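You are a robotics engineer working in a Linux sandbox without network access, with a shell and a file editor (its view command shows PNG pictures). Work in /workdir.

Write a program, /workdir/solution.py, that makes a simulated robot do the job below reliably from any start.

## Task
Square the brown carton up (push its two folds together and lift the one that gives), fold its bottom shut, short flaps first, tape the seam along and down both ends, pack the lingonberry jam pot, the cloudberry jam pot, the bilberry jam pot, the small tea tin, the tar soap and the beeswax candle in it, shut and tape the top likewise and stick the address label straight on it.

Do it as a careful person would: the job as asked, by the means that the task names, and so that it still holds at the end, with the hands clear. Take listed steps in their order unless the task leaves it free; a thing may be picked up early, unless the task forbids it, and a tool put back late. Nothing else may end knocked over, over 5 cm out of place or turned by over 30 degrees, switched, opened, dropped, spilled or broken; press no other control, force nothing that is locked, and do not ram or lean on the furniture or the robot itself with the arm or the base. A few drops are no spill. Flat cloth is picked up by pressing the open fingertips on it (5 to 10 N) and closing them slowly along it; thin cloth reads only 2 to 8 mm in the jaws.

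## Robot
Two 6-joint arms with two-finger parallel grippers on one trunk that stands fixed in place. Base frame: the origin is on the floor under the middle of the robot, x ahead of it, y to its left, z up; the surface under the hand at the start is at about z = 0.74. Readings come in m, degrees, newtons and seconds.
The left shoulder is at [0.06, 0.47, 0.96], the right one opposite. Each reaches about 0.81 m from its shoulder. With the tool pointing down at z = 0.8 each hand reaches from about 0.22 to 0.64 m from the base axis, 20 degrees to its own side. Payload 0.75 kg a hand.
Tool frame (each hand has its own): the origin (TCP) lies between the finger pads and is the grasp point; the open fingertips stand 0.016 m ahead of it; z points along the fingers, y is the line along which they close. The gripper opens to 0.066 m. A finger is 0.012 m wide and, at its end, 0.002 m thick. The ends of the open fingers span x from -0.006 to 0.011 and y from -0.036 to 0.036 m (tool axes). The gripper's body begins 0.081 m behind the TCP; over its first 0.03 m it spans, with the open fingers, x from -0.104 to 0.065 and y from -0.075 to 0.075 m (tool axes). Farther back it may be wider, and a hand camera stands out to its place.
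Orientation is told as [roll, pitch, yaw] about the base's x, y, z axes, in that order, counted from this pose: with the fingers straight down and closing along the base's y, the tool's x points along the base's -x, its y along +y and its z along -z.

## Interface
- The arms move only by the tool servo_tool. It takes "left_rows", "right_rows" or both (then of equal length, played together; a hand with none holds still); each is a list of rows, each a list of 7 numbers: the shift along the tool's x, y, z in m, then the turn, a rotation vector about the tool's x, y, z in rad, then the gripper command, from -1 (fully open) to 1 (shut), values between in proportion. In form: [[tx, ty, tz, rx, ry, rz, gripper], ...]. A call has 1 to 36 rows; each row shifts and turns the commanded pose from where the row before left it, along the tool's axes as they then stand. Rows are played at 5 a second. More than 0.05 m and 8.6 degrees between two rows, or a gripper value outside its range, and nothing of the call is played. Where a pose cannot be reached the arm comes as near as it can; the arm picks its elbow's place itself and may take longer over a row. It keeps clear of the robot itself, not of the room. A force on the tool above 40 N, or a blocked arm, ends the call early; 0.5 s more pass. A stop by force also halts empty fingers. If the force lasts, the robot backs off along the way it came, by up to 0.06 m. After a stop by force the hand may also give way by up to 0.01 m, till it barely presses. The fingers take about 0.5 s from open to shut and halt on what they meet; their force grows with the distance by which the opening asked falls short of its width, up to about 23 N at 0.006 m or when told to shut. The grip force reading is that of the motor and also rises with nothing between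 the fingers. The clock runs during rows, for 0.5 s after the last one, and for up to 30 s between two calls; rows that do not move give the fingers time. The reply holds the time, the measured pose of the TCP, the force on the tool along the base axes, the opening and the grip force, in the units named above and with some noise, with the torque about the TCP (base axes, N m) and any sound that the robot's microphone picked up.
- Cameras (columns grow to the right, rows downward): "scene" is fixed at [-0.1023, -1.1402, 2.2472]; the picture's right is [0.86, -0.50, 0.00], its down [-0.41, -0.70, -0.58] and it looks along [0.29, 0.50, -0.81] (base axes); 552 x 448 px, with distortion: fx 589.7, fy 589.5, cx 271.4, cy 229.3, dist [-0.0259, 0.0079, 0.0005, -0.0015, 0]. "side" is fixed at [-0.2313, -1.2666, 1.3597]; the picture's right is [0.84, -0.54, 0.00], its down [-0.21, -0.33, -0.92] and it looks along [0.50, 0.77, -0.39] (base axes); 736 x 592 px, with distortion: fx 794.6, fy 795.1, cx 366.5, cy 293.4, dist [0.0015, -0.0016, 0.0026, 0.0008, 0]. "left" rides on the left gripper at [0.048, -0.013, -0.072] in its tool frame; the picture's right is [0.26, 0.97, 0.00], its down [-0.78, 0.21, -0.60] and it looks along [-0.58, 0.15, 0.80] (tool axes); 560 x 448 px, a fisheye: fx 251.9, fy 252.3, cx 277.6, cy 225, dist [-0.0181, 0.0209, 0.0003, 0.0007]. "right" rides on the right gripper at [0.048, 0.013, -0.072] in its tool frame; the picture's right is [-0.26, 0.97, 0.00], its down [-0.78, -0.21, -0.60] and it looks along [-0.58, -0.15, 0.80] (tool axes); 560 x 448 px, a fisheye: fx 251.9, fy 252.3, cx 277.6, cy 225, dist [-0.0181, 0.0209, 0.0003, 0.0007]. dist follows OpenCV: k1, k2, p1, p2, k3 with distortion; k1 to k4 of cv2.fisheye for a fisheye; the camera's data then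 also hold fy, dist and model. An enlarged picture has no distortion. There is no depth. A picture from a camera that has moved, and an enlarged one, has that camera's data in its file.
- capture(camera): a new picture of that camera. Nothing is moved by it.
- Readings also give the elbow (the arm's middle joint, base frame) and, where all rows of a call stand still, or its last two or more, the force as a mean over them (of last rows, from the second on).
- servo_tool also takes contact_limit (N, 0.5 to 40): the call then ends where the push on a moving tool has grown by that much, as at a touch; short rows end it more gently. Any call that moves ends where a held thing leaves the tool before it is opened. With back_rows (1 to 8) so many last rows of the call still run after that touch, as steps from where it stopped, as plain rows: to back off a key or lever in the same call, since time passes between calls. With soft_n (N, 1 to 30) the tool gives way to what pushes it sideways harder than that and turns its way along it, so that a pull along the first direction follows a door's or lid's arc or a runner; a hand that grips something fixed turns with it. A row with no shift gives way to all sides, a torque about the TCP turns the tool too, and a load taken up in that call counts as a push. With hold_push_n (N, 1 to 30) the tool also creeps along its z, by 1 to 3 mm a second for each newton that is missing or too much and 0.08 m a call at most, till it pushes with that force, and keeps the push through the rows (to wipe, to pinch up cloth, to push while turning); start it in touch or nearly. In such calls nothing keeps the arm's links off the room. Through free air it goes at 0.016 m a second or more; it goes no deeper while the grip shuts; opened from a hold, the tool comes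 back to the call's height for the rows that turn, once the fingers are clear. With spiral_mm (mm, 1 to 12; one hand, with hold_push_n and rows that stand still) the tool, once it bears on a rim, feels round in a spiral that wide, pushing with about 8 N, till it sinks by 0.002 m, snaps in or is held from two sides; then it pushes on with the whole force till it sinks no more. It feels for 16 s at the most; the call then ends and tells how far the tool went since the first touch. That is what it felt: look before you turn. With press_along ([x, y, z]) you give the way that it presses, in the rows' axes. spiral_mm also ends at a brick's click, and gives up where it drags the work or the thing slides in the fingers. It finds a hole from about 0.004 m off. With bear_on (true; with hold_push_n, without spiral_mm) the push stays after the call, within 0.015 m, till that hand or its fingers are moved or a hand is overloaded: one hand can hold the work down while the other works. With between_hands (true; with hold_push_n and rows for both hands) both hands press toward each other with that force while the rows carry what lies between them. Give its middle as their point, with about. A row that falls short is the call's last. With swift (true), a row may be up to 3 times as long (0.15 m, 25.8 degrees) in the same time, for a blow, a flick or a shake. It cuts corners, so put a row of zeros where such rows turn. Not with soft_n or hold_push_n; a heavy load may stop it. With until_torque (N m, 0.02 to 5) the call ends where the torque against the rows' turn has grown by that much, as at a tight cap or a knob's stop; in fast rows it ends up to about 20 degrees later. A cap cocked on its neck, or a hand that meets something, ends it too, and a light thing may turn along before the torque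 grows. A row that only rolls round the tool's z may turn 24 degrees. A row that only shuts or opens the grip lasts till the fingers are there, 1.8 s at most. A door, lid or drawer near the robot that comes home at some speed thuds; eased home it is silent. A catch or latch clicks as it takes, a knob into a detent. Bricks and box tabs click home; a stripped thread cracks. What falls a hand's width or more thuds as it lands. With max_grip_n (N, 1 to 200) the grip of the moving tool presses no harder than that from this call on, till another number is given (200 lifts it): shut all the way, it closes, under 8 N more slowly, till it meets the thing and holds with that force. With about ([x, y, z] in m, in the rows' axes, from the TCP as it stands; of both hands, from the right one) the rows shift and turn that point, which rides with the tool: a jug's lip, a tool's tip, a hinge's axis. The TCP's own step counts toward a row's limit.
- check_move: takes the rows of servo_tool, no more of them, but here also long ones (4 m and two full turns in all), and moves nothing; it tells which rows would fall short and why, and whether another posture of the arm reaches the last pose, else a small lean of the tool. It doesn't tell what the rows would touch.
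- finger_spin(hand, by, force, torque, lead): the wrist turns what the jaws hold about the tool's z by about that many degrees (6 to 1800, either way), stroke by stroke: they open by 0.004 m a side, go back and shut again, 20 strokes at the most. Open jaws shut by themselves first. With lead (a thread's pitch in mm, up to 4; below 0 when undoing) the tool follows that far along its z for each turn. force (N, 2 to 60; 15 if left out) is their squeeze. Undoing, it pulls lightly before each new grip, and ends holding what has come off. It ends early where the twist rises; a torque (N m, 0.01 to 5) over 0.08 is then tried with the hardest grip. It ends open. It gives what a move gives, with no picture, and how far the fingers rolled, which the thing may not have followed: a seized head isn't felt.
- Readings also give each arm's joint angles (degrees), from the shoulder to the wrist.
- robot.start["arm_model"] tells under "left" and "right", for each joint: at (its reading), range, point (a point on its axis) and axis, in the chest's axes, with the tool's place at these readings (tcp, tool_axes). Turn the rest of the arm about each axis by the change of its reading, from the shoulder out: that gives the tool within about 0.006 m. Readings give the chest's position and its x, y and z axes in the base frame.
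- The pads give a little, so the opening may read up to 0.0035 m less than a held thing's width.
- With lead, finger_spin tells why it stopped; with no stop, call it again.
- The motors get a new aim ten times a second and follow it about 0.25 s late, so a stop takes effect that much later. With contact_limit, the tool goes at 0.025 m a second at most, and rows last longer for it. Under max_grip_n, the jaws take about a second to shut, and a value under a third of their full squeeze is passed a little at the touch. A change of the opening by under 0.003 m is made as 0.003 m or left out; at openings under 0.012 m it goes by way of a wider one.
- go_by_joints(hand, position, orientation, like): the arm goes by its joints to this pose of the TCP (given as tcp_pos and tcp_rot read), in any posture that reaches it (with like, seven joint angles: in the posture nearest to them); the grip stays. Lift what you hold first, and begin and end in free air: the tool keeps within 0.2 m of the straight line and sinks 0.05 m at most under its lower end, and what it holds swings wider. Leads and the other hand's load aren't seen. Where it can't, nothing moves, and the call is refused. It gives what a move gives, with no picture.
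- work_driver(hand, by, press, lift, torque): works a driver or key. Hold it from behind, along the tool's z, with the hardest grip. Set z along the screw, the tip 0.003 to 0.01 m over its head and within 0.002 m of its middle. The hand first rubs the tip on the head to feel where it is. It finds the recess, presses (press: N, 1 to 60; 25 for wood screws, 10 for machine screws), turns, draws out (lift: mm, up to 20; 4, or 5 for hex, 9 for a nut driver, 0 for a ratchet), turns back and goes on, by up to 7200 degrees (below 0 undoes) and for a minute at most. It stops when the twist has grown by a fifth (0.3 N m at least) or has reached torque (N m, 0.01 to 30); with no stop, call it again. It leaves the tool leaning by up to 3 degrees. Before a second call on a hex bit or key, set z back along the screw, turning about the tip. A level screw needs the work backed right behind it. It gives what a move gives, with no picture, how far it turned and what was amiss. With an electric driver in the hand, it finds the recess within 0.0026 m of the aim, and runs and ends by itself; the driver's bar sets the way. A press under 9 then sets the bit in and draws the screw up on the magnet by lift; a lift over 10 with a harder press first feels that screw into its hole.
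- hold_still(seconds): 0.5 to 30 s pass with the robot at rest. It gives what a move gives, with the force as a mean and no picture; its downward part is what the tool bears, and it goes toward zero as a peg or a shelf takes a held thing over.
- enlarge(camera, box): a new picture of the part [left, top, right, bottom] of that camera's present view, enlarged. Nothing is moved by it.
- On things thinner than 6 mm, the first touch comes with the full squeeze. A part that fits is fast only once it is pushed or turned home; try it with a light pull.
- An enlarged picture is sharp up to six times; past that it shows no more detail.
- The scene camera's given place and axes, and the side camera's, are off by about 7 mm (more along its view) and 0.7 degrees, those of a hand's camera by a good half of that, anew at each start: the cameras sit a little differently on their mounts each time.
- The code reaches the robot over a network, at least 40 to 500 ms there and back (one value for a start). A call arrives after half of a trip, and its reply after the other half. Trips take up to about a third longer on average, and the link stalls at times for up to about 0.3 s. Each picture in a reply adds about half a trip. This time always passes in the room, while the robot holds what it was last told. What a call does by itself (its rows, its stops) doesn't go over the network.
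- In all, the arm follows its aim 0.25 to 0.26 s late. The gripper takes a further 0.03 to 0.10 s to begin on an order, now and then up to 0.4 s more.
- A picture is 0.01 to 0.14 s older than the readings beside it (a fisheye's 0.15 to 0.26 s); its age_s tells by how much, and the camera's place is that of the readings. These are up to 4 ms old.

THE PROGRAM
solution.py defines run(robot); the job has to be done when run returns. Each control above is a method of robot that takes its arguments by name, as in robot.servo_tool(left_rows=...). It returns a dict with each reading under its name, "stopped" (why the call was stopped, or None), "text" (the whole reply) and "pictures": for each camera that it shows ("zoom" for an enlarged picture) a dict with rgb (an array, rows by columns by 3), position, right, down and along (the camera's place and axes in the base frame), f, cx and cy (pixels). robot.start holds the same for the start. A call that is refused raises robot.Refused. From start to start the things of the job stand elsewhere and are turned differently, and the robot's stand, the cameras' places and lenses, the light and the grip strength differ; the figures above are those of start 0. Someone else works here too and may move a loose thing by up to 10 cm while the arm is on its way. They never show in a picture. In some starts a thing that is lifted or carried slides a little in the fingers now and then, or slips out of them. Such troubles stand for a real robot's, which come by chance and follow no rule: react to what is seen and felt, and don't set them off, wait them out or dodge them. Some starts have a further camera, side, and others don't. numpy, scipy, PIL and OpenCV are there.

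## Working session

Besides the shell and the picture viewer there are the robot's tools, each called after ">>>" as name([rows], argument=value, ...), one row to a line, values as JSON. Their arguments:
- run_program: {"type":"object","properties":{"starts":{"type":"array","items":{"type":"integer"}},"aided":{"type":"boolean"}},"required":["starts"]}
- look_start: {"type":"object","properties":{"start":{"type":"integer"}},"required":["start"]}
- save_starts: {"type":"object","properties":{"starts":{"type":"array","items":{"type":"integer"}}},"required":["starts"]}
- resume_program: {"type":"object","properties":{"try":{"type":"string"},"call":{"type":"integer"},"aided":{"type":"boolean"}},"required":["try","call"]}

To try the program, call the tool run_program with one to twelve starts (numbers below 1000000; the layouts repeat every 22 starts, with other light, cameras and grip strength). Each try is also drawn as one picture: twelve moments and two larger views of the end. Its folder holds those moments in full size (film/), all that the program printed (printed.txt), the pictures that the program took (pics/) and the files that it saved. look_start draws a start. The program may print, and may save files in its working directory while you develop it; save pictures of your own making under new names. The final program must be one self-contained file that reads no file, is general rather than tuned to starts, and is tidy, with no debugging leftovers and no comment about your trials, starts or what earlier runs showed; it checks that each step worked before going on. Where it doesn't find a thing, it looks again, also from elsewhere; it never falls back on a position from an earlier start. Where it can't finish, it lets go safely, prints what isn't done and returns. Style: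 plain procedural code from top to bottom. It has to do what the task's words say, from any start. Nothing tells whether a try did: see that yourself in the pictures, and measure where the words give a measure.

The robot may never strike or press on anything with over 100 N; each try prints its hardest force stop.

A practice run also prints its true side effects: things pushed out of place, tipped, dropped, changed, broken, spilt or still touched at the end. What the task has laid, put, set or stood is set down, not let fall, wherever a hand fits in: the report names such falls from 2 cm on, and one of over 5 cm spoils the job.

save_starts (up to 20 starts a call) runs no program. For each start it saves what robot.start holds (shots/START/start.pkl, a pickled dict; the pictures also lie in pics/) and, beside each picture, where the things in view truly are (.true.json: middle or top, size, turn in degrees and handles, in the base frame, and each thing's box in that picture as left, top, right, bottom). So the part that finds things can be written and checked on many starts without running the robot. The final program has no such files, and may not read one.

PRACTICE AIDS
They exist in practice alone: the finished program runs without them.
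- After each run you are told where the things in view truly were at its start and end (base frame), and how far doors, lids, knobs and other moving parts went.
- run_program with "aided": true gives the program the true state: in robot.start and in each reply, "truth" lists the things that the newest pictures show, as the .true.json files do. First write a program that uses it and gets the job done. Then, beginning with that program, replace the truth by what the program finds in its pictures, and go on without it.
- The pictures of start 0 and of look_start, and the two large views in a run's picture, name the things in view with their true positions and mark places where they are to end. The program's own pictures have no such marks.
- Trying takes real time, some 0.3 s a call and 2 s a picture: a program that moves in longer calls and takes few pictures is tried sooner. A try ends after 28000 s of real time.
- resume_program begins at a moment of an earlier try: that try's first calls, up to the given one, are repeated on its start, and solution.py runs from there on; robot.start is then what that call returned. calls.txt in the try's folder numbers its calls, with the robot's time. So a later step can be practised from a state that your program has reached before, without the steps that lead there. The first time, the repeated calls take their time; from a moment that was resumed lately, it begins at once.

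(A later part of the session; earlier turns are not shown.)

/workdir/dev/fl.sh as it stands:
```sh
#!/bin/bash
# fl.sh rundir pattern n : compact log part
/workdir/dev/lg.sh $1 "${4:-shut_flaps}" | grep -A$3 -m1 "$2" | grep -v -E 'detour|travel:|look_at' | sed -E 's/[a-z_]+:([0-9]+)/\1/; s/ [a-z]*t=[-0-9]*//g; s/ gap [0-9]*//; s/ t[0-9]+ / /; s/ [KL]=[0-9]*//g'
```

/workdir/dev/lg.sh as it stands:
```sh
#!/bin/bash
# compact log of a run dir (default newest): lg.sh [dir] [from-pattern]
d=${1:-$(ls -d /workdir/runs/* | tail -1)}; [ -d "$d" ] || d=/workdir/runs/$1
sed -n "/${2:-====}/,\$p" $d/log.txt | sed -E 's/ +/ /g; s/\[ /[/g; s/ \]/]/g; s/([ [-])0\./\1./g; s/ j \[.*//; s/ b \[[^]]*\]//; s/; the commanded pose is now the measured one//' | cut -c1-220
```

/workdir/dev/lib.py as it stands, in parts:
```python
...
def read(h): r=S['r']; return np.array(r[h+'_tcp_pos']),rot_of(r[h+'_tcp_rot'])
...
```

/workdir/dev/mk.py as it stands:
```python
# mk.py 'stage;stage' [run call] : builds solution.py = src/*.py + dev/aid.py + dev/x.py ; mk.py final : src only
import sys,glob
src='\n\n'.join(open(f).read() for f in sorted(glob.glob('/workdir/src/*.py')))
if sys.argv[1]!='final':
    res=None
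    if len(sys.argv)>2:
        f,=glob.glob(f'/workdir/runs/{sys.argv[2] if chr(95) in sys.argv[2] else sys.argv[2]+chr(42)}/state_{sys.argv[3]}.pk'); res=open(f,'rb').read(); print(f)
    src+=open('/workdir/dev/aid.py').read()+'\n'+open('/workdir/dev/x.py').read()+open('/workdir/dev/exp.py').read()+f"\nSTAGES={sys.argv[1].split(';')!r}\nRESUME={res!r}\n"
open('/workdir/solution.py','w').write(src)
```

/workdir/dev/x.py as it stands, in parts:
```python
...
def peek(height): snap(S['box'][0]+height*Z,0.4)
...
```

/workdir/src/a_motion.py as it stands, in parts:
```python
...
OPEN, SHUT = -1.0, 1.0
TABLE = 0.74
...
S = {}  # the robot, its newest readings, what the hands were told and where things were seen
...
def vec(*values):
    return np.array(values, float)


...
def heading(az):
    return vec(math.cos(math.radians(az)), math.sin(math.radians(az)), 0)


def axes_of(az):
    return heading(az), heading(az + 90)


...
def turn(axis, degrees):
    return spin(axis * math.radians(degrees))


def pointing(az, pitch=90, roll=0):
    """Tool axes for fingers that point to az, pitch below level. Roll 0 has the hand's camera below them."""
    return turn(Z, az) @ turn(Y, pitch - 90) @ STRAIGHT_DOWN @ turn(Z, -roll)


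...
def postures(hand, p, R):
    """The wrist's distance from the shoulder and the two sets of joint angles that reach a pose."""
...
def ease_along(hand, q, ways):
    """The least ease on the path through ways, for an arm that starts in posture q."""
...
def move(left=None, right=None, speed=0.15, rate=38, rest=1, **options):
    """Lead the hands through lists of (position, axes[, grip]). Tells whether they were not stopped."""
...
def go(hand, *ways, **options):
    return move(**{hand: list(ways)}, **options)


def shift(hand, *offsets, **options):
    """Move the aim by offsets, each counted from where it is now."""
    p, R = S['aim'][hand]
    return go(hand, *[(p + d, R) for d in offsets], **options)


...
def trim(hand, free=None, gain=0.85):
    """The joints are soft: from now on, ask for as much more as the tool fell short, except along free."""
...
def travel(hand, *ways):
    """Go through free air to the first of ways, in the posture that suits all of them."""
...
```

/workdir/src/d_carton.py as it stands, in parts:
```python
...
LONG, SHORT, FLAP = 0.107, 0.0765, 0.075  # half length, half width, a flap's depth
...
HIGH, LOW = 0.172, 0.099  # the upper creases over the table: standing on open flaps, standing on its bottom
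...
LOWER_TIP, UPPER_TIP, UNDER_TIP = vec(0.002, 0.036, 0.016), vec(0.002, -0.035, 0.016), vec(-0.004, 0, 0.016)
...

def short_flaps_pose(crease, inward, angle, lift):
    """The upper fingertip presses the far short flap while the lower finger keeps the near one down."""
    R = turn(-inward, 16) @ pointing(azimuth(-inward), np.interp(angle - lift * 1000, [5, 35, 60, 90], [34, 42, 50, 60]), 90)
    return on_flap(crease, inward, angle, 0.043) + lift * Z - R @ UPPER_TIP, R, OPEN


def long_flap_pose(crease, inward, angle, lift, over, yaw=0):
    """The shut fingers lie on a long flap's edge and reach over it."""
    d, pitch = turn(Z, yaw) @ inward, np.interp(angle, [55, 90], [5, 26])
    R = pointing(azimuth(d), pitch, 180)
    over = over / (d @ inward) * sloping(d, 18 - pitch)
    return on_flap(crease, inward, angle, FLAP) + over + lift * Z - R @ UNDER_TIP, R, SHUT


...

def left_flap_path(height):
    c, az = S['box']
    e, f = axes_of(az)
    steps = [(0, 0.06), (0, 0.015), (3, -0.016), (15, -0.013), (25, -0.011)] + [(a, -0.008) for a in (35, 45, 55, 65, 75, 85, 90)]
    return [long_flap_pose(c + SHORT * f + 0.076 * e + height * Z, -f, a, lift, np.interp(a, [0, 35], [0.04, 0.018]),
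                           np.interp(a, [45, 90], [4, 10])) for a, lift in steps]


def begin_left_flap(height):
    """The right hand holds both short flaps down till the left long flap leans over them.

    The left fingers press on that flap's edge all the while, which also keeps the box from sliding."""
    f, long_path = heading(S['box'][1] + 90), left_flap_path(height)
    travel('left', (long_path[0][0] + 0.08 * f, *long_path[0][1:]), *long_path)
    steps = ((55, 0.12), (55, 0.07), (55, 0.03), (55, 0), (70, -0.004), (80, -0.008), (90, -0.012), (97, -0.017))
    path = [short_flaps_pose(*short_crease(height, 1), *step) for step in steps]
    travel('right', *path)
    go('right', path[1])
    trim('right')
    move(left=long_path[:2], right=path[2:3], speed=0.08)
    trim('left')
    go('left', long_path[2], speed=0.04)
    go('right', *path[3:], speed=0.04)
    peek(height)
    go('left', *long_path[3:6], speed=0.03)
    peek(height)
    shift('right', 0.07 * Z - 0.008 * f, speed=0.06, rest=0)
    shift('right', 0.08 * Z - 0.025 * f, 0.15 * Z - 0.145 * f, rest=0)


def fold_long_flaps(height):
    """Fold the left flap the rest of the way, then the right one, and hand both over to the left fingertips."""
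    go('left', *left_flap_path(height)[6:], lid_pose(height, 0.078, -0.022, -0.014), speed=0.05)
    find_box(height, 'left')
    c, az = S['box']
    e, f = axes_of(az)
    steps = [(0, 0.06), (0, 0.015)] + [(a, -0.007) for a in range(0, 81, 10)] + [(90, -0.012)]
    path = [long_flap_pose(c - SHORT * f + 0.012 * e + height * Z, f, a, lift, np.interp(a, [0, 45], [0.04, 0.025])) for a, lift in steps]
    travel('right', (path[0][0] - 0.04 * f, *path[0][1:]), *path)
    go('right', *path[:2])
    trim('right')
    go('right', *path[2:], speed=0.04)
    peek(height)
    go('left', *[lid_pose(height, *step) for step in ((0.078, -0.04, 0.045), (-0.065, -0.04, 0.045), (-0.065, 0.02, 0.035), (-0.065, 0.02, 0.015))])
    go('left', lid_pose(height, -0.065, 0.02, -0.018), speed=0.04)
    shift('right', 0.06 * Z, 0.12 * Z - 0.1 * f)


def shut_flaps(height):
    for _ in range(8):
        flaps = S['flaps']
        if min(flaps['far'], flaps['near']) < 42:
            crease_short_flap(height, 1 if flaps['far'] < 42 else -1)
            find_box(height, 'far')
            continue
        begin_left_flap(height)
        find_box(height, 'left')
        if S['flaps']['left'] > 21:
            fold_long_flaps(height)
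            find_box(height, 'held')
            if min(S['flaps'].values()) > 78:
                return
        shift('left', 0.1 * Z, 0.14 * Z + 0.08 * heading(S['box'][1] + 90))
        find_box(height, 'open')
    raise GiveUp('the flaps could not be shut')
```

View /workdir/v/a.png

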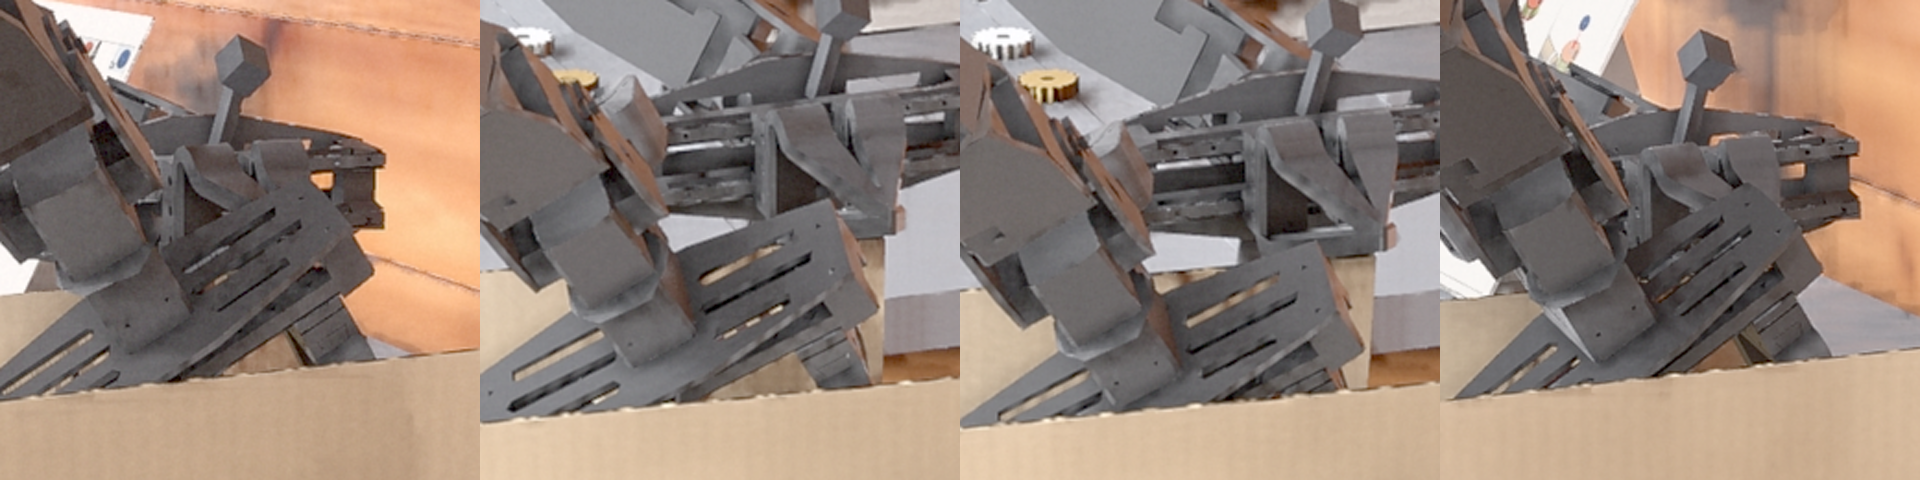

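```bash
cd /workdir && python3 - <<'E'
s=open('src/d_carton.py').read()
i=s.index("def short_flaps_pose"); j=s.index("def long_flap_pose")
s=s[:i]+'''def short_flaps_pose(height, along, up, pitch):
    """The lower finger's back keeps the near short flap down while the upper fingertip presses the far one."""
    c, az = S['box']
    e, f = axes_of(az)
    R = turn(e, 16) @ pointing(az, pitch, 90)
    return c + along * e + 0.005 * f + (height - 0.004 + up) * Z - R @ UPPER_TIP, R, OPEN


'''+s[j:]
i=s.index("def left_flap_path"); j=s.index("def fold_long_flaps")
s=s[:i]+'''def left_flap_path(height):
    c, az = S['box']
    e, f = axes_of(az)
    steps = [(0, 0.06), (0, 0.02)] + [(a, -0.009) for a in (2, 12, 22, 33, 45, 55, 65, 75, 85, 90)]
    return [long_flap_pose(c + SHORT * f + 0.078 * e + height * Z, -f, a, lift, np.interp(a, [2, 22, 33, 60], [0.02, 0.027, 0.025, 0.018]),
                           np.interp(a, [45, 90], [4, 10])) for a, lift in steps]


def begin_left_flap(height):
    """The right hand holds both short flaps down till the left long flap leans over them.

    The left fingers press on that flap's edge all the while, which also keeps the box from sliding."""
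    f, long_path = heading(S['box'][1] + 90), left_flap_path(height)
    travel('left', (long_path[0][0] + 0.08 * f, *long_path[0][1:]), *long_path)
    path = [short_flaps_pose(height, *step) for step in (
        (0.036, 0.17, 30), (0.036, 0.12, 30), (0.052, 0.078, 32), (0.062, 0.05, 35), (0.064, 0.03, 42),
        (0.065, 0.012, 50), (0.062, -0.004, 56), (0.058, -0.016, 58))]
    travel('right', *path)
    move(left=long_path[:2], right=path[1:2], speed=0.1)
    trim('left')
    trim('right')
    go('left', long_path[2], speed=0.04)
    go('right', *path[2:], speed=0.04)
    peek(height)
    go('left', *long_path[3:6], speed=0.03, rest=3)
    peek(height)
    shift('right', 0.07 * Z - 0.008 * f, speed=0.06, rest=0)
    shift('right', 0.08 * Z - 0.025 * f, 0.15 * Z - 0.145 * f, rest=0)


'''+s[j:]
s=s.replace("f, a, lift, np.interp(a, [0, 45], [0.04, 0.025])) for a, lift in steps]","f, a, lift, 0.025) for a, lift in steps]")
s=s.replace("""def shut_flaps(height):
    for _ in range(8):""","""def shut_flaps(height):
    for _ in range(4):""")
open('src/d_carton.py','w').write(s)
E
ls runs/079_start14/*.pk runs/079_start11/*.pk; python3 dev/mk.py "$(cat dev/ALL)"; python3 dev/dry.py 1 2 12;  python3 dev/mk.py "shut_flaps(HIGH);tape_seam(HIGH);flip" 079_start14 $(grep '====  shut' runs/079_start14/log.txt | awk '{print $3}')
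```

```text
runs/079_start11/state_120.pk
runs/079_start11/state_182.pk
runs/079_start11/state_19.pk
runs/079_start11/state_198.pk
runs/079_start11/state_72.pk
runs/079_start14/state_102.pk
runs/079_start14/state_163.pk
runs/079_start14/state_179.pk
runs/079_start14/state_19.pk
runs/079_start14/state_84.pk
1 cpu 3 M8 P2 | GAVE WAY True 0.007 | ==== end 559 t1112 22:06:40 | E r begin_left_flap -48
2 cpu 6 M8 P7 | GAVE WAY True 0.007 | ==== end 623 t1208 22:06:46 | NEAR fix r stand_up 9 | E r begin_left_flap -39
12 cpu 4 M7 P2 | GAVE WAY True 0.007 | ==== end 548 t1083 22:06:50 | NEAR lingo l pop_open 7 | E l look_at -6
/workdir/runs/079_start14/state_179.pk
```

```bash
cd /workdir && cat > dev/src.py <<'E'
import glob,sys,numpy as np
exec('\n'.join(open(f).read() for f in sorted(glob.glob('/workdir/src/*.py'))))
np.set_printoptions(precision=3,suppress=True,linewidth=160)
def easy(h,ways): return round(max(ease_along(h,q,ways) for q in postures(h,*ways[0][:2])[1]))
E
python3 - <<'E'
exec(open('/workdir/dev/src.py').read())
base=[(0.036,0.17,30),(0.036,0.12,30),(0.052,0.078,32),(0.062,0.05,35),(0.064,0.03,42),(0.065,0.012,50),(0.062,-0.004,56),(0.058,-0.016,58)]
S['box']=(vec(.37,-.12,TABLE),-2)
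for st in base: print(st,postures('right',*short_flaps_pose(HIGH,*st)[:2])[1].round().tolist())
for name,steps in (('base',base),('p35',[(0.05,0.15,35),(0.05,0.11,35),(0.056,0.078,35)]+base[3:]),('p38',[(0.055,0.15,38),(0.055,0.1,38),(0.058,0.078,38),(0.062,0.05,38)]+base[4:])):
  for H in(HIGH,LOW):
    r=[]
    for x in(.32,.34,.36,.38,.41):
      for az in(-8,-2,4):
        S['box']=(vec(x,-.12,TABLE),az); r.append(easy('right',[short_flaps_pose(H,*s) for s in steps]))
    print(name,H,r)
E
```

```text
(0.036, 0.17, 30) [[68.0, 5.0, 104.0, -68.0, 55.0, 23.0], [68.0, 5.0, 104.0, 112.0, -55.0, -157.0]]
(0.036, 0.12, 30) [[68.0, 9.0, 110.0, -74.0, 52.0, 34.0], [68.0, 9.0, 110.0, 106.0, -52.0, -146.0]]
(0.052, 0.078, 32) [[65.0, 13.0, 111.0, -78.0, 48.0, 39.0], [65.0, 13.0, 111.0, 102.0, -48.0, -141.0]]
(0.062, 0.05, 35) [[62.0, 16.0, 111.0, -78.0, 43.0, 40.0], [62.0, 16.0, 111.0, 102.0, -43.0, -140.0]]
(0.064, 0.03, 42) [[60.0, 16.0, 111.0, -70.0, 37.0, 32.0], [60.0, 16.0, 111.0, 110.0, -37.0, -148.0]]
(0.065, 0.012, 50) [[57.0, 16.0, 110.0, -56.0, 32.0, 18.0], [57.0, 16.0, 110.0, 124.0, -32.0, -162.0]]
(0.062, -0.004, 56) [[55.0, 16.0, 109.0, -44.0, 30.0, 6.0], [55.0, 16.0, 109.0, 136.0, -30.0, -174.0]]
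(0.058, -0.016, 58) [[55.0, 17.0, 110.0, -41.0, 29.0, 3.0], [55.0, 17.0, 110.0, 139.0, -29.0, -177.0]]
base 0.172 [29, 25, 20, 28, 24, 20, 27, 23, 19, 27, 23, 19, 26, 22, 19]
base 0.099 [22, 18, 13, 21, 16, 12, 20, 16, 11, 19, 15, 10, 19, 14, 10]
p35 0.172 [29, 25, 20, 28, 24, 20, 27, 23, 19, 27, 23, 19, 26, 22, 19]
p35 0.099 [22, 18, 13, 21, 16, 12, 20, 16, 11, 19, 15, 10, 19, 14, 10]
p38 0.172 [29, 25, 20, 28, 24, 20, 27, 23, 19, 27, 23, 19, 26, 22, 19]
p38 0.099 [22, 18, 13, 21, 16, 12, 20, 16, 11, 19, 15, 10, 19, 14, 10]
```

```bash
cd /workdir && cp solution.py /tmp/keep.py; python3 dev/mk.py "$(cat dev/ALL)"; V=1 python3 dev/dry.py 1 | grep -B3 -A2 'LOW EASE' | cut -c1-200; cp /tmp/keep.py solution.py
```

```text
[481] t940 begin_left_flap:875 l p [ 0.451 -0.053  0.915] e [0 0 0] [0 0 0] b [0 0 0] F [0 0 0] gap 47 j [ -40   48   79 -115   54  -46]
[482] t945 begin_left_flap:876 r p [ 0.39  -0.112  0.815] e [0 0 0] [0 0 0] b [0 0 0] F [0 0 0] gap 66 j [  55   26  112  119  -21 -155]
[483] t948 begin_left_flap:878 l p [ 0.45  -0.095  0.905] e [0 0 0] [0 0 0] b [0 0 0] F [0 0 0] gap 47 j [ -44   54   69 -115   50  -50]
LOW EASE -4 right begin_left_flap:880
[484] t950 begin_left_flap:880 r p [ 0.39  -0.12   0.885] e [0 0 0] [0 0 0] b [0 0 0] F [0 0 0] gap 66 j [  54   16  111  138  -28 -176]
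LOW EASE -48 right begin_left_flap:881
[485] t953 begin_left_flap:881 r p [ 0.385 -0.265  1.035] e [0 0 0] [0 0 0] b [0 0 0] F [0 0 0] gap 66 j [  37  -15  118  167  -43 -220]
[486] t955 T look_at:1224 r p [ 0.364 -0.28   1.034] e [0 0 0] [0 0 0] b [0 0 0] F [0 0 0] gap 66 j [ 13  -8 112  39  70 -88]
```

```bash
cd /workdir && python3 - <<'E'
s=open('src/d_carton.py').read()
s=s.replace("""    travel('right', *path)
    move(left=long_path[:2], right=path[1:2], speed=0.1)""","""    away = [(path[-1][0] + up * Z - aside * f, *path[-1][1:]) for up, aside in ((0.07, 0.008), (0.15, 0.03), (0.22, 0.15))]
    travel('right', *path, *away)
    move(left=long_path[:2], right=path[1:2], speed=0.1)""")
s=s.replace("""    shift('right', 0.07 * Z - 0.008 * f, speed=0.06, rest=0)
    shift('right', 0.08 * Z - 0.025 * f, 0.15 * Z - 0.145 * f, rest=0)
""","""    go('right', away[0], speed=0.06, rest=0)
    go('right', *away[1:], rest=0)
""")
open('src/d_carton.py','w').write(s)
E
python3 dev/mk.py "shut_flaps(HIGH);tape_seam(HIGH);flip" 079_start14 179
```

```text
/workdir/runs/079_start14/state_179.pk
```

>>> resume_program(try="079_start14", call=179, aided=true)

```text
start 14: the program ran to its end; ended at 581 s after 140 calls; force stops 1, the hardest at 47 N; side effects: none; picture: runs/080_start14/film.png
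truly, at the start (base frame, m): brown carton middle [0.492, -0.179, 0.742], turned -90.0 degrees; lingonberry jam pot middle [0.463, 0.011, 0.771], turned -120.0 degrees; brown carton inside top [0.45, -0.179, 0.818], turned -90.0 degrees; cloudberry jam pot middle [0.335, 0.017, 0.771], turned -67.0 degrees; bilberry jam pot middle [0.496, 0.105, 0.771], turned -87.0 degrees; small tea tin middle [0.567, -0.004, 0.774], turned 1.0 degrees; tar soap middle [0.554, 0.266, 0.753], turned -61.0 degrees; beeswax candle middle [0.388, 0.128, 0.769], turned 46.0 degrees; address label middle [0.616, 0.113, 0.815], turned -100.0 degrees; brown carton back bottom flap middle [0.405, -0.328, 0.751], turned to 0.0 degrees (shut 90.0, open 0.0); brown carton front bottom flap middle [0.406, -0.178, 0.742], turned to 0.0 degrees (shut 90.0, open 0.0); brown carton left bottom flap middle [0.41, -0.148, 0.748], turned to 0.0 degrees (shut 90.0, open 0.0); brown carton back wall middle [0.491, -0.329, 0.751], turned to 178.0 degrees (shut 90.0, open 0.0); brown carton right bottom flap middle [0.409, -0.359, 0.744], turned to -0.0 degrees (shut 90.0, open 0.0); brown carton left wall middle [0.493, -0.149, 0.748], turned to 2.0 degrees (shut 90.0, open 0.0); brown carton right wall middle [0.491, -0.359, 0.744], turned to 2.0 degrees (shut 90.0, open 0.0)
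truly, at the end (base frame, m): brown carton middle [0.413, 0.002, 0.863], turned -163.0 degrees; lingonberry jam pot middle [0.583, -0.701, 0.771], turned -124.0 degrees; brown carton inside top [0.436, -0.072, 0.906], turned -163.0 degrees; cloudberry jam pot middle [0.302, -0.677, 0.771], turned -82.0 degrees; bilberry jam pot middle [0.442, 0.226, 0.771], turned -72.0 degrees; small tea tin middle [0.567, -0.004, 0.774], turned 1.0 degrees; tar soap middle [0.554, 0.266, 0.753], turned -61.0 degrees; beeswax candle middle [0.297, -0.534, 0.769], turned 46.0 degrees; address label middle [0.616, 0.113, 0.815], turned -100.0 degrees; brown carton front bottom flap middle [0.424, -0.035, 0.914], turned to 86.1 degrees (shut 90.0, open 0.0); brown carton back bottom flap middle [0.445, -0.109, 0.914], turned to 87.4 degrees (shut 90.0, open 0.0); brown carton right bottom flap middle [0.369, -0.092, 0.908], turned to 89.6 degrees (shut 90.0, open 0.0); brown carton back wall middle [0.456, -0.146, 0.864], turned to 90.8 degrees (shut 90.0, open 0.0); brown carton left bottom flap middle [0.5, -0.052, 0.908], turned to 89.5 degrees (shut 90.0, open 0.0); brown carton right wall middle [0.332, -0.103, 0.864], turned to 89.2 degrees (shut 90.0, open 0.0); brown carton left wall middle [0.537, -0.041, 0.864], turned to 89.2 degrees (shut 90.0, open 0.0)
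truly, parts that move: brown carton back bottom flap turns from 90 (shut) to 0 (open) degrees: 0 at the start, -5.1 to 87.6 on the way, 87.4 at the end; brown carton front bottom flap turns from 90 (shut) to 0 (open) degrees: 0 at the start, -0.1 to 90.3 on the way, 86.1 at the end; brown carton left bottom flap turns from 90 (shut) to 0 (open) degrees: 0 at the start, 0 to 110.6 on the way, 89.5 at the end; brown carton back wall turns from 90 (shut) to 0 (open) degrees: 178 at the start, 45 to 178 on the way, 90.8 at the end; brown carton right bottom flap turns from 90 (shut) to 0 (open) degrees: -0 at the start, -0 to 110.2 on the way, 89.6 at the end; brown carton left wall turns from 90 (shut) to 0 (open) degrees: 2 at the start, 2 to 101.2 on the way, 89.2 at the end; brown carton right wall turns from 90 (shut) to 0 (open) degrees: 2 at the start, 2 to 135 on the way, 89.2 at the end; brown carton left top flap turns from 90 (shut) to 0 (open) degrees: 0 at the start, -0.1 to 1.4 on the way, 1.4 at the end
GAVE UP flip the left arm finds no way
```

```bash
cd /workdir; dev/fl.sh 080_start14 'T begin_left' 200 | grep -v -E '^\[[0-9]*\] 9(7|8|9)[0-9] ' | cut -c1-150 | head -120
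```

```text
[203] T 867 l p [.461 .028 1.052] e [-1 -1 -5] [1 0 0] F [2 -1 3]
[205] T 872 r p [.388 -.111 1.054] e [0 -1 -3] [0 1 0] F [1 2 4]
[206] 873 l p [.463 -.051 1.012] e [1 0 -5] [1 0 0] F [0 -1 4]
[206] 873 r p [.388 -.111 1.004] e [0 0 -4] [0 0 0] F [1 3 4]
[207] 876 l p [.464 -.053 1.006] e [2 1 18] [-2 0 0] F [0 0 12]
[208] 877 r p [.408 -.115 .9] e [5 1 12] [1 -1 1] F [-3 -6 14]
 @209 bb=0 fb=2 lb=100 rb=107 R=87 [.387, -.047, .864] 180.0 90
[210] 879 l p [.464 -.094 .994] e [2 2 17] [-2 0 0] F [-5 6 12]
 @211 bb=0 fb=34 lb=107 rb=110 R=87 [.387, -.048, .864] 180.0 90
[212] 881 r p [.399 -.125 .942] e [-5 -2 -16] [-2 1 1] F [0 0 -6]
[213] 882 r p [.406 -.264 1.102] e [3 2 -6] [0 0 0] F [7 4 3]
 @218 bb=-1 fb=37 lb=88 rb=82 [.387, -.047, .864] 180.0 90
 box left [.383 -.124 .74] .0
 flaps {'far': 88.4, 'near': 82.2, 'left': 36.6, 'right': -1.4}
[219] 887 l p [.458 -.094 .926] e [3 -4 17] [-2 0 1] F [9 -12 9]
 @224 bb=-1 fb=90 lb=90 rb=90 [.382, -.015, .86] 180.0 88
 box left [.378 -.092 .74] .0
 flaps {'far': 90.0, 'near': 90.0, 'left': 90.3, 'right': -1.4}
[226] T 893 r p [.39 -.2 1.055] e [0 -1 -3] [0 0 0] F [2 0 3]
[227] 894 r p [.391 -.158 1.01] e [0 1 -3] [0 0 0] F [1 1 4]
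[228] !! ['stopped in row 23 (right hand): the force on the tool passed its limit at 47 N (the readings are from after the stop); the commanded pose i
[228] 896 r p [.4 -.084 .952] e [0 0 0] [0 0 0] F [4 2 2]
 @229 bb=67 fb=90 lb=90 rb=90 [.391, -.007, .86] 179.0 89
[230] 898 l p [.325 -.098 .963] e [10 0 26] [-3 0 1] F [-5 8 3]
[231] 899 l p [.326 -.101 .937] e [12 -2 32] [-3 0 2] F [-4 8 7]
[232] 900 r p [.4 -.182 1.067] e [0 2 -4] [0 1 0] F [9 4 -1]
 @238 bb=79 fb=79 lb=89 rb=89 R=89 [.371, -.004, .864] -172.0 90
 box held [.381 -.08 .74] 8.0
 flaps {'far': 89.2, 'near': 89.2, 'left': 78.9, 'right': 78.9}
==== tape_seam(HIGH) 238 22:14:30
[239] 1029 l p [.328 -.102 .93] e [10 -6 33] [-4 0 1] F [1 -1 5]
[240] T 942 r p [.461 -.616 .919] e [0 1 -2] [0 0 0] F [2 -1 5]
 @242 bb=82 fb=82 lb=89 rb=89 R=89 None None None
 gun [.507, -.583, .769] 19.0 0
[243] 945 r p [.46 -.618 .809] e [-1 0 -2] [0 0 0] F [1 0 4]
[244] 947 r p [.46 -.618 .76] e [-2 0 -1] [0 0 0] F [1 -1 4]
[245] 948 r p [.46 -.618 .76] e [-2 0 -1] [0 0 -1] F [1 -1 6]
[246] 949 r p [.455 -.614 .842] e [-7 3 -18] [1 3 0] F [0 1 -11]
[247] 950 r p [.459 -.615 .98] e [-2 2 -21] [1 3 0] F [1 0 -11]
[249] 963 r p [.467 -.259 1.177] e [3 -2 -12] [-1 2 -1] F [-13 -1 -12]
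[250] 1032 r p [.436 -.059 1.175] e [0 0 -15] [-2 2 0] F [-14 -10 -13]
 @255 bb=83 fb=83 lb=89 rb=89 R=89 [.371, -.007, .864] -171.0 90
 true lateral 28 tilt 96 -> offset -28
 @260 bb=83 fb=83 lb=89 rb=89 R=89 None None None
 true lateral 1 tilt 96 -> offset -29
[263] 1010 r p [.466 -.086 1.108] e [1 -2 4] [0 0 0] F [13 8 0]
[264] 1010 r p [.462 -.087 1.105] e [1 -2 1] [0 0 0] F [16 10 0]
[265] 1010 r p [.457 -.088 1.105] e [2 -2 1] [0 0 0] F [17 9 -1]
[266] 1010 r p [.455 -.089 1.107] e [4 -2 3] [0 -1 0] F [14 8 -2]
[267] 1010 r p [.452 -.09 1.104] e [7 -3 1] [0 -1 1] F [17 9 -2]
[268] 1010 r p [.45 -.091 1.105] e [10 -3 1] [0 -1 0] F [18 9 0]
[269] !! ['heard: rip']
[269] 1010 r p [.445 -.089 1.104] e [10 -1 1] [0 -1 0] F [18 9 -1]
far wall True
 @270 bb=84 fb=84 lb=89 rb=89 R=89 [.364, -.007, .864] -169.0 90
wall at -.0033621252887324204
[271] 1042 r p [.457 -.079 1.158] e [-5 6 9] [1 1 0] F [-15 -8 -13]
[272] !! ['heard: rip']
[272] 217 r p [.46 -.076 1.141] e [-1 9 -8] [1 2 0] F [6 4 1]
 down (np.float64(0.07647744601206254), np.float64(0.021750879766925524)) heard: rip
[273] !! ['heard: rip, rip']
[273] 217 r p [.396 -.087 1.141] e [1 7 0] [1 1 0] F [11 6 5]
 end (np.float64(0.014464593715105802), np.float64(0.021949112482564315))
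top 3
 @274 bb=88 fb=86 lb=90 rb=90 R=89 [.36, -.005, .863] -169.0 90
[275] 1045 l p [.329 -.024 .959] e [8 0 25] [-3 0 2] F [1 -1 4]
[276] 1046 l p [.331 -.026 .921] e [10 -1 24] [-2 0 2] F [-3 4 5]
[277] 217 r p [.395 -.087 1.141] e [-1 7 0] [1 1 -1] F [9 6 6]
 down (np.float64(0.013601543857442461), np.float64(0.021831361360136248)) 
[278] !! ['heard: rip, rip, rip']
[278] 217 r p [.275 -.103 1.142] e [-1 8 0] [1 0 0] F [9 5 5]
 end (np.float64(-.10505701128958415), np.float64(0.022095138067580955))
top 3
 @279 bb=88 fb=86 lb=90 rb=90 R=89 [.36, -.003, .863] -168.0 90
[280] 1049 r p [.271 -.104 1.159] e [-4 7 -10] [0 1 0] F [-4 -4 -10]
 @285 bb=88 fb=86 lb=90 rb=90 R=89 [.36, -.003, .863] -168.0 90
 true lateral -12 tilt 91 -> offset -17
[288] 1010 r p [.098 -.122 1.019] e [-2 1 -2] [0 0 0] F [-4 5 -2]
[289] 1010 r p [.104 -.122 1.018] e [-1 1 -2] [0 0 0] F [-5 9 -6]
[290] 1010 r p [.108 -.122 1.019] e [-2 0 -1] [0 0 0] F [-5 9 -6]
[291] 1010 r p [.114 -.122 1.019] e [-1 0 -1] [0 0 0] F [-5 5 -5]
[292] 1010 r p [.119 -.12 1.021] e [-1 0 0] [0 0 0] F [-5 8 -5]
[293] 1010 r p [.123 -.12 1.02] e [-2 0 0] [0 0 0] F [-3 9 -4]
[294] 1010 r p [.129 -.12 1.02] e [-1 -1 0] [0 0 0] F [-3 5 -3]
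[295] 1010 r p [.134 -.12 1.02] e [-1 -1 0] [0 0 0] F [-4 4 -4]
[296] 1010 r p [.138 -.119 1.02] e [-1 -1 0] [0 0 0] F [-4 1 -2]
[297] 1010 r p [.143 -.119 1.02] e [-2 -2 0] [0 0 0] F [-3 -3 -2]
near wall False
 @298 bb=88 fb=86 rb=90 R=89 [.413, .002, .863] -163.0 90
[299] 1055 r p [.171 -.115 1.053] e [-2 -2 -6] [-2 0 0] F [-2 -5 -9]
cut 
[300] !! ['heard: snap']
[300] 1057 r p [.212 -.107 1.174] e [-1 1 -4] [-1 -1 0] F [-5 -6 -11]
[301] 1058 l p [.315 .074 1.03] e [8 -1 13] [-2 0 2] F [6 -9 -1]
[302] 1059 r p [.358 -.288 1.188] e [1 2 -1] [-1 0 0] F [-8 0 -12]
[304] 963 r p [.457 -.611 .978] e [-4 6 -3] [1 0 1] F [-9 5 -6]
[305] 969 r p [.461 -.614 .846] e [0 3 5] [0 -1 1] F [2 -1 4]
[308] 598 r p [.457 -.614 .913] e [-4 3 -8] [1 1 0] F [0 0 -6]
 @309 bb=87 fb=86 lb=90 rb=90 R=89 [.413, .002, .863] -163.0 90
==== flip 309 22:17:57
 @317 bb=87 fb=86 lb=90 rb=90 R=89 [.413, .002, .863] -163.0 90
 box taped [.434 -.072 .74] 17.0
 flaps {'far': 89.5, 'near': 89.6, 'left': 86.1, 'right': 87.4}
[319] go_by_joints REFUSED it found no way there; nothing moved
GAVE UP the left arm finds no way
==== end 319 22:18:10
```

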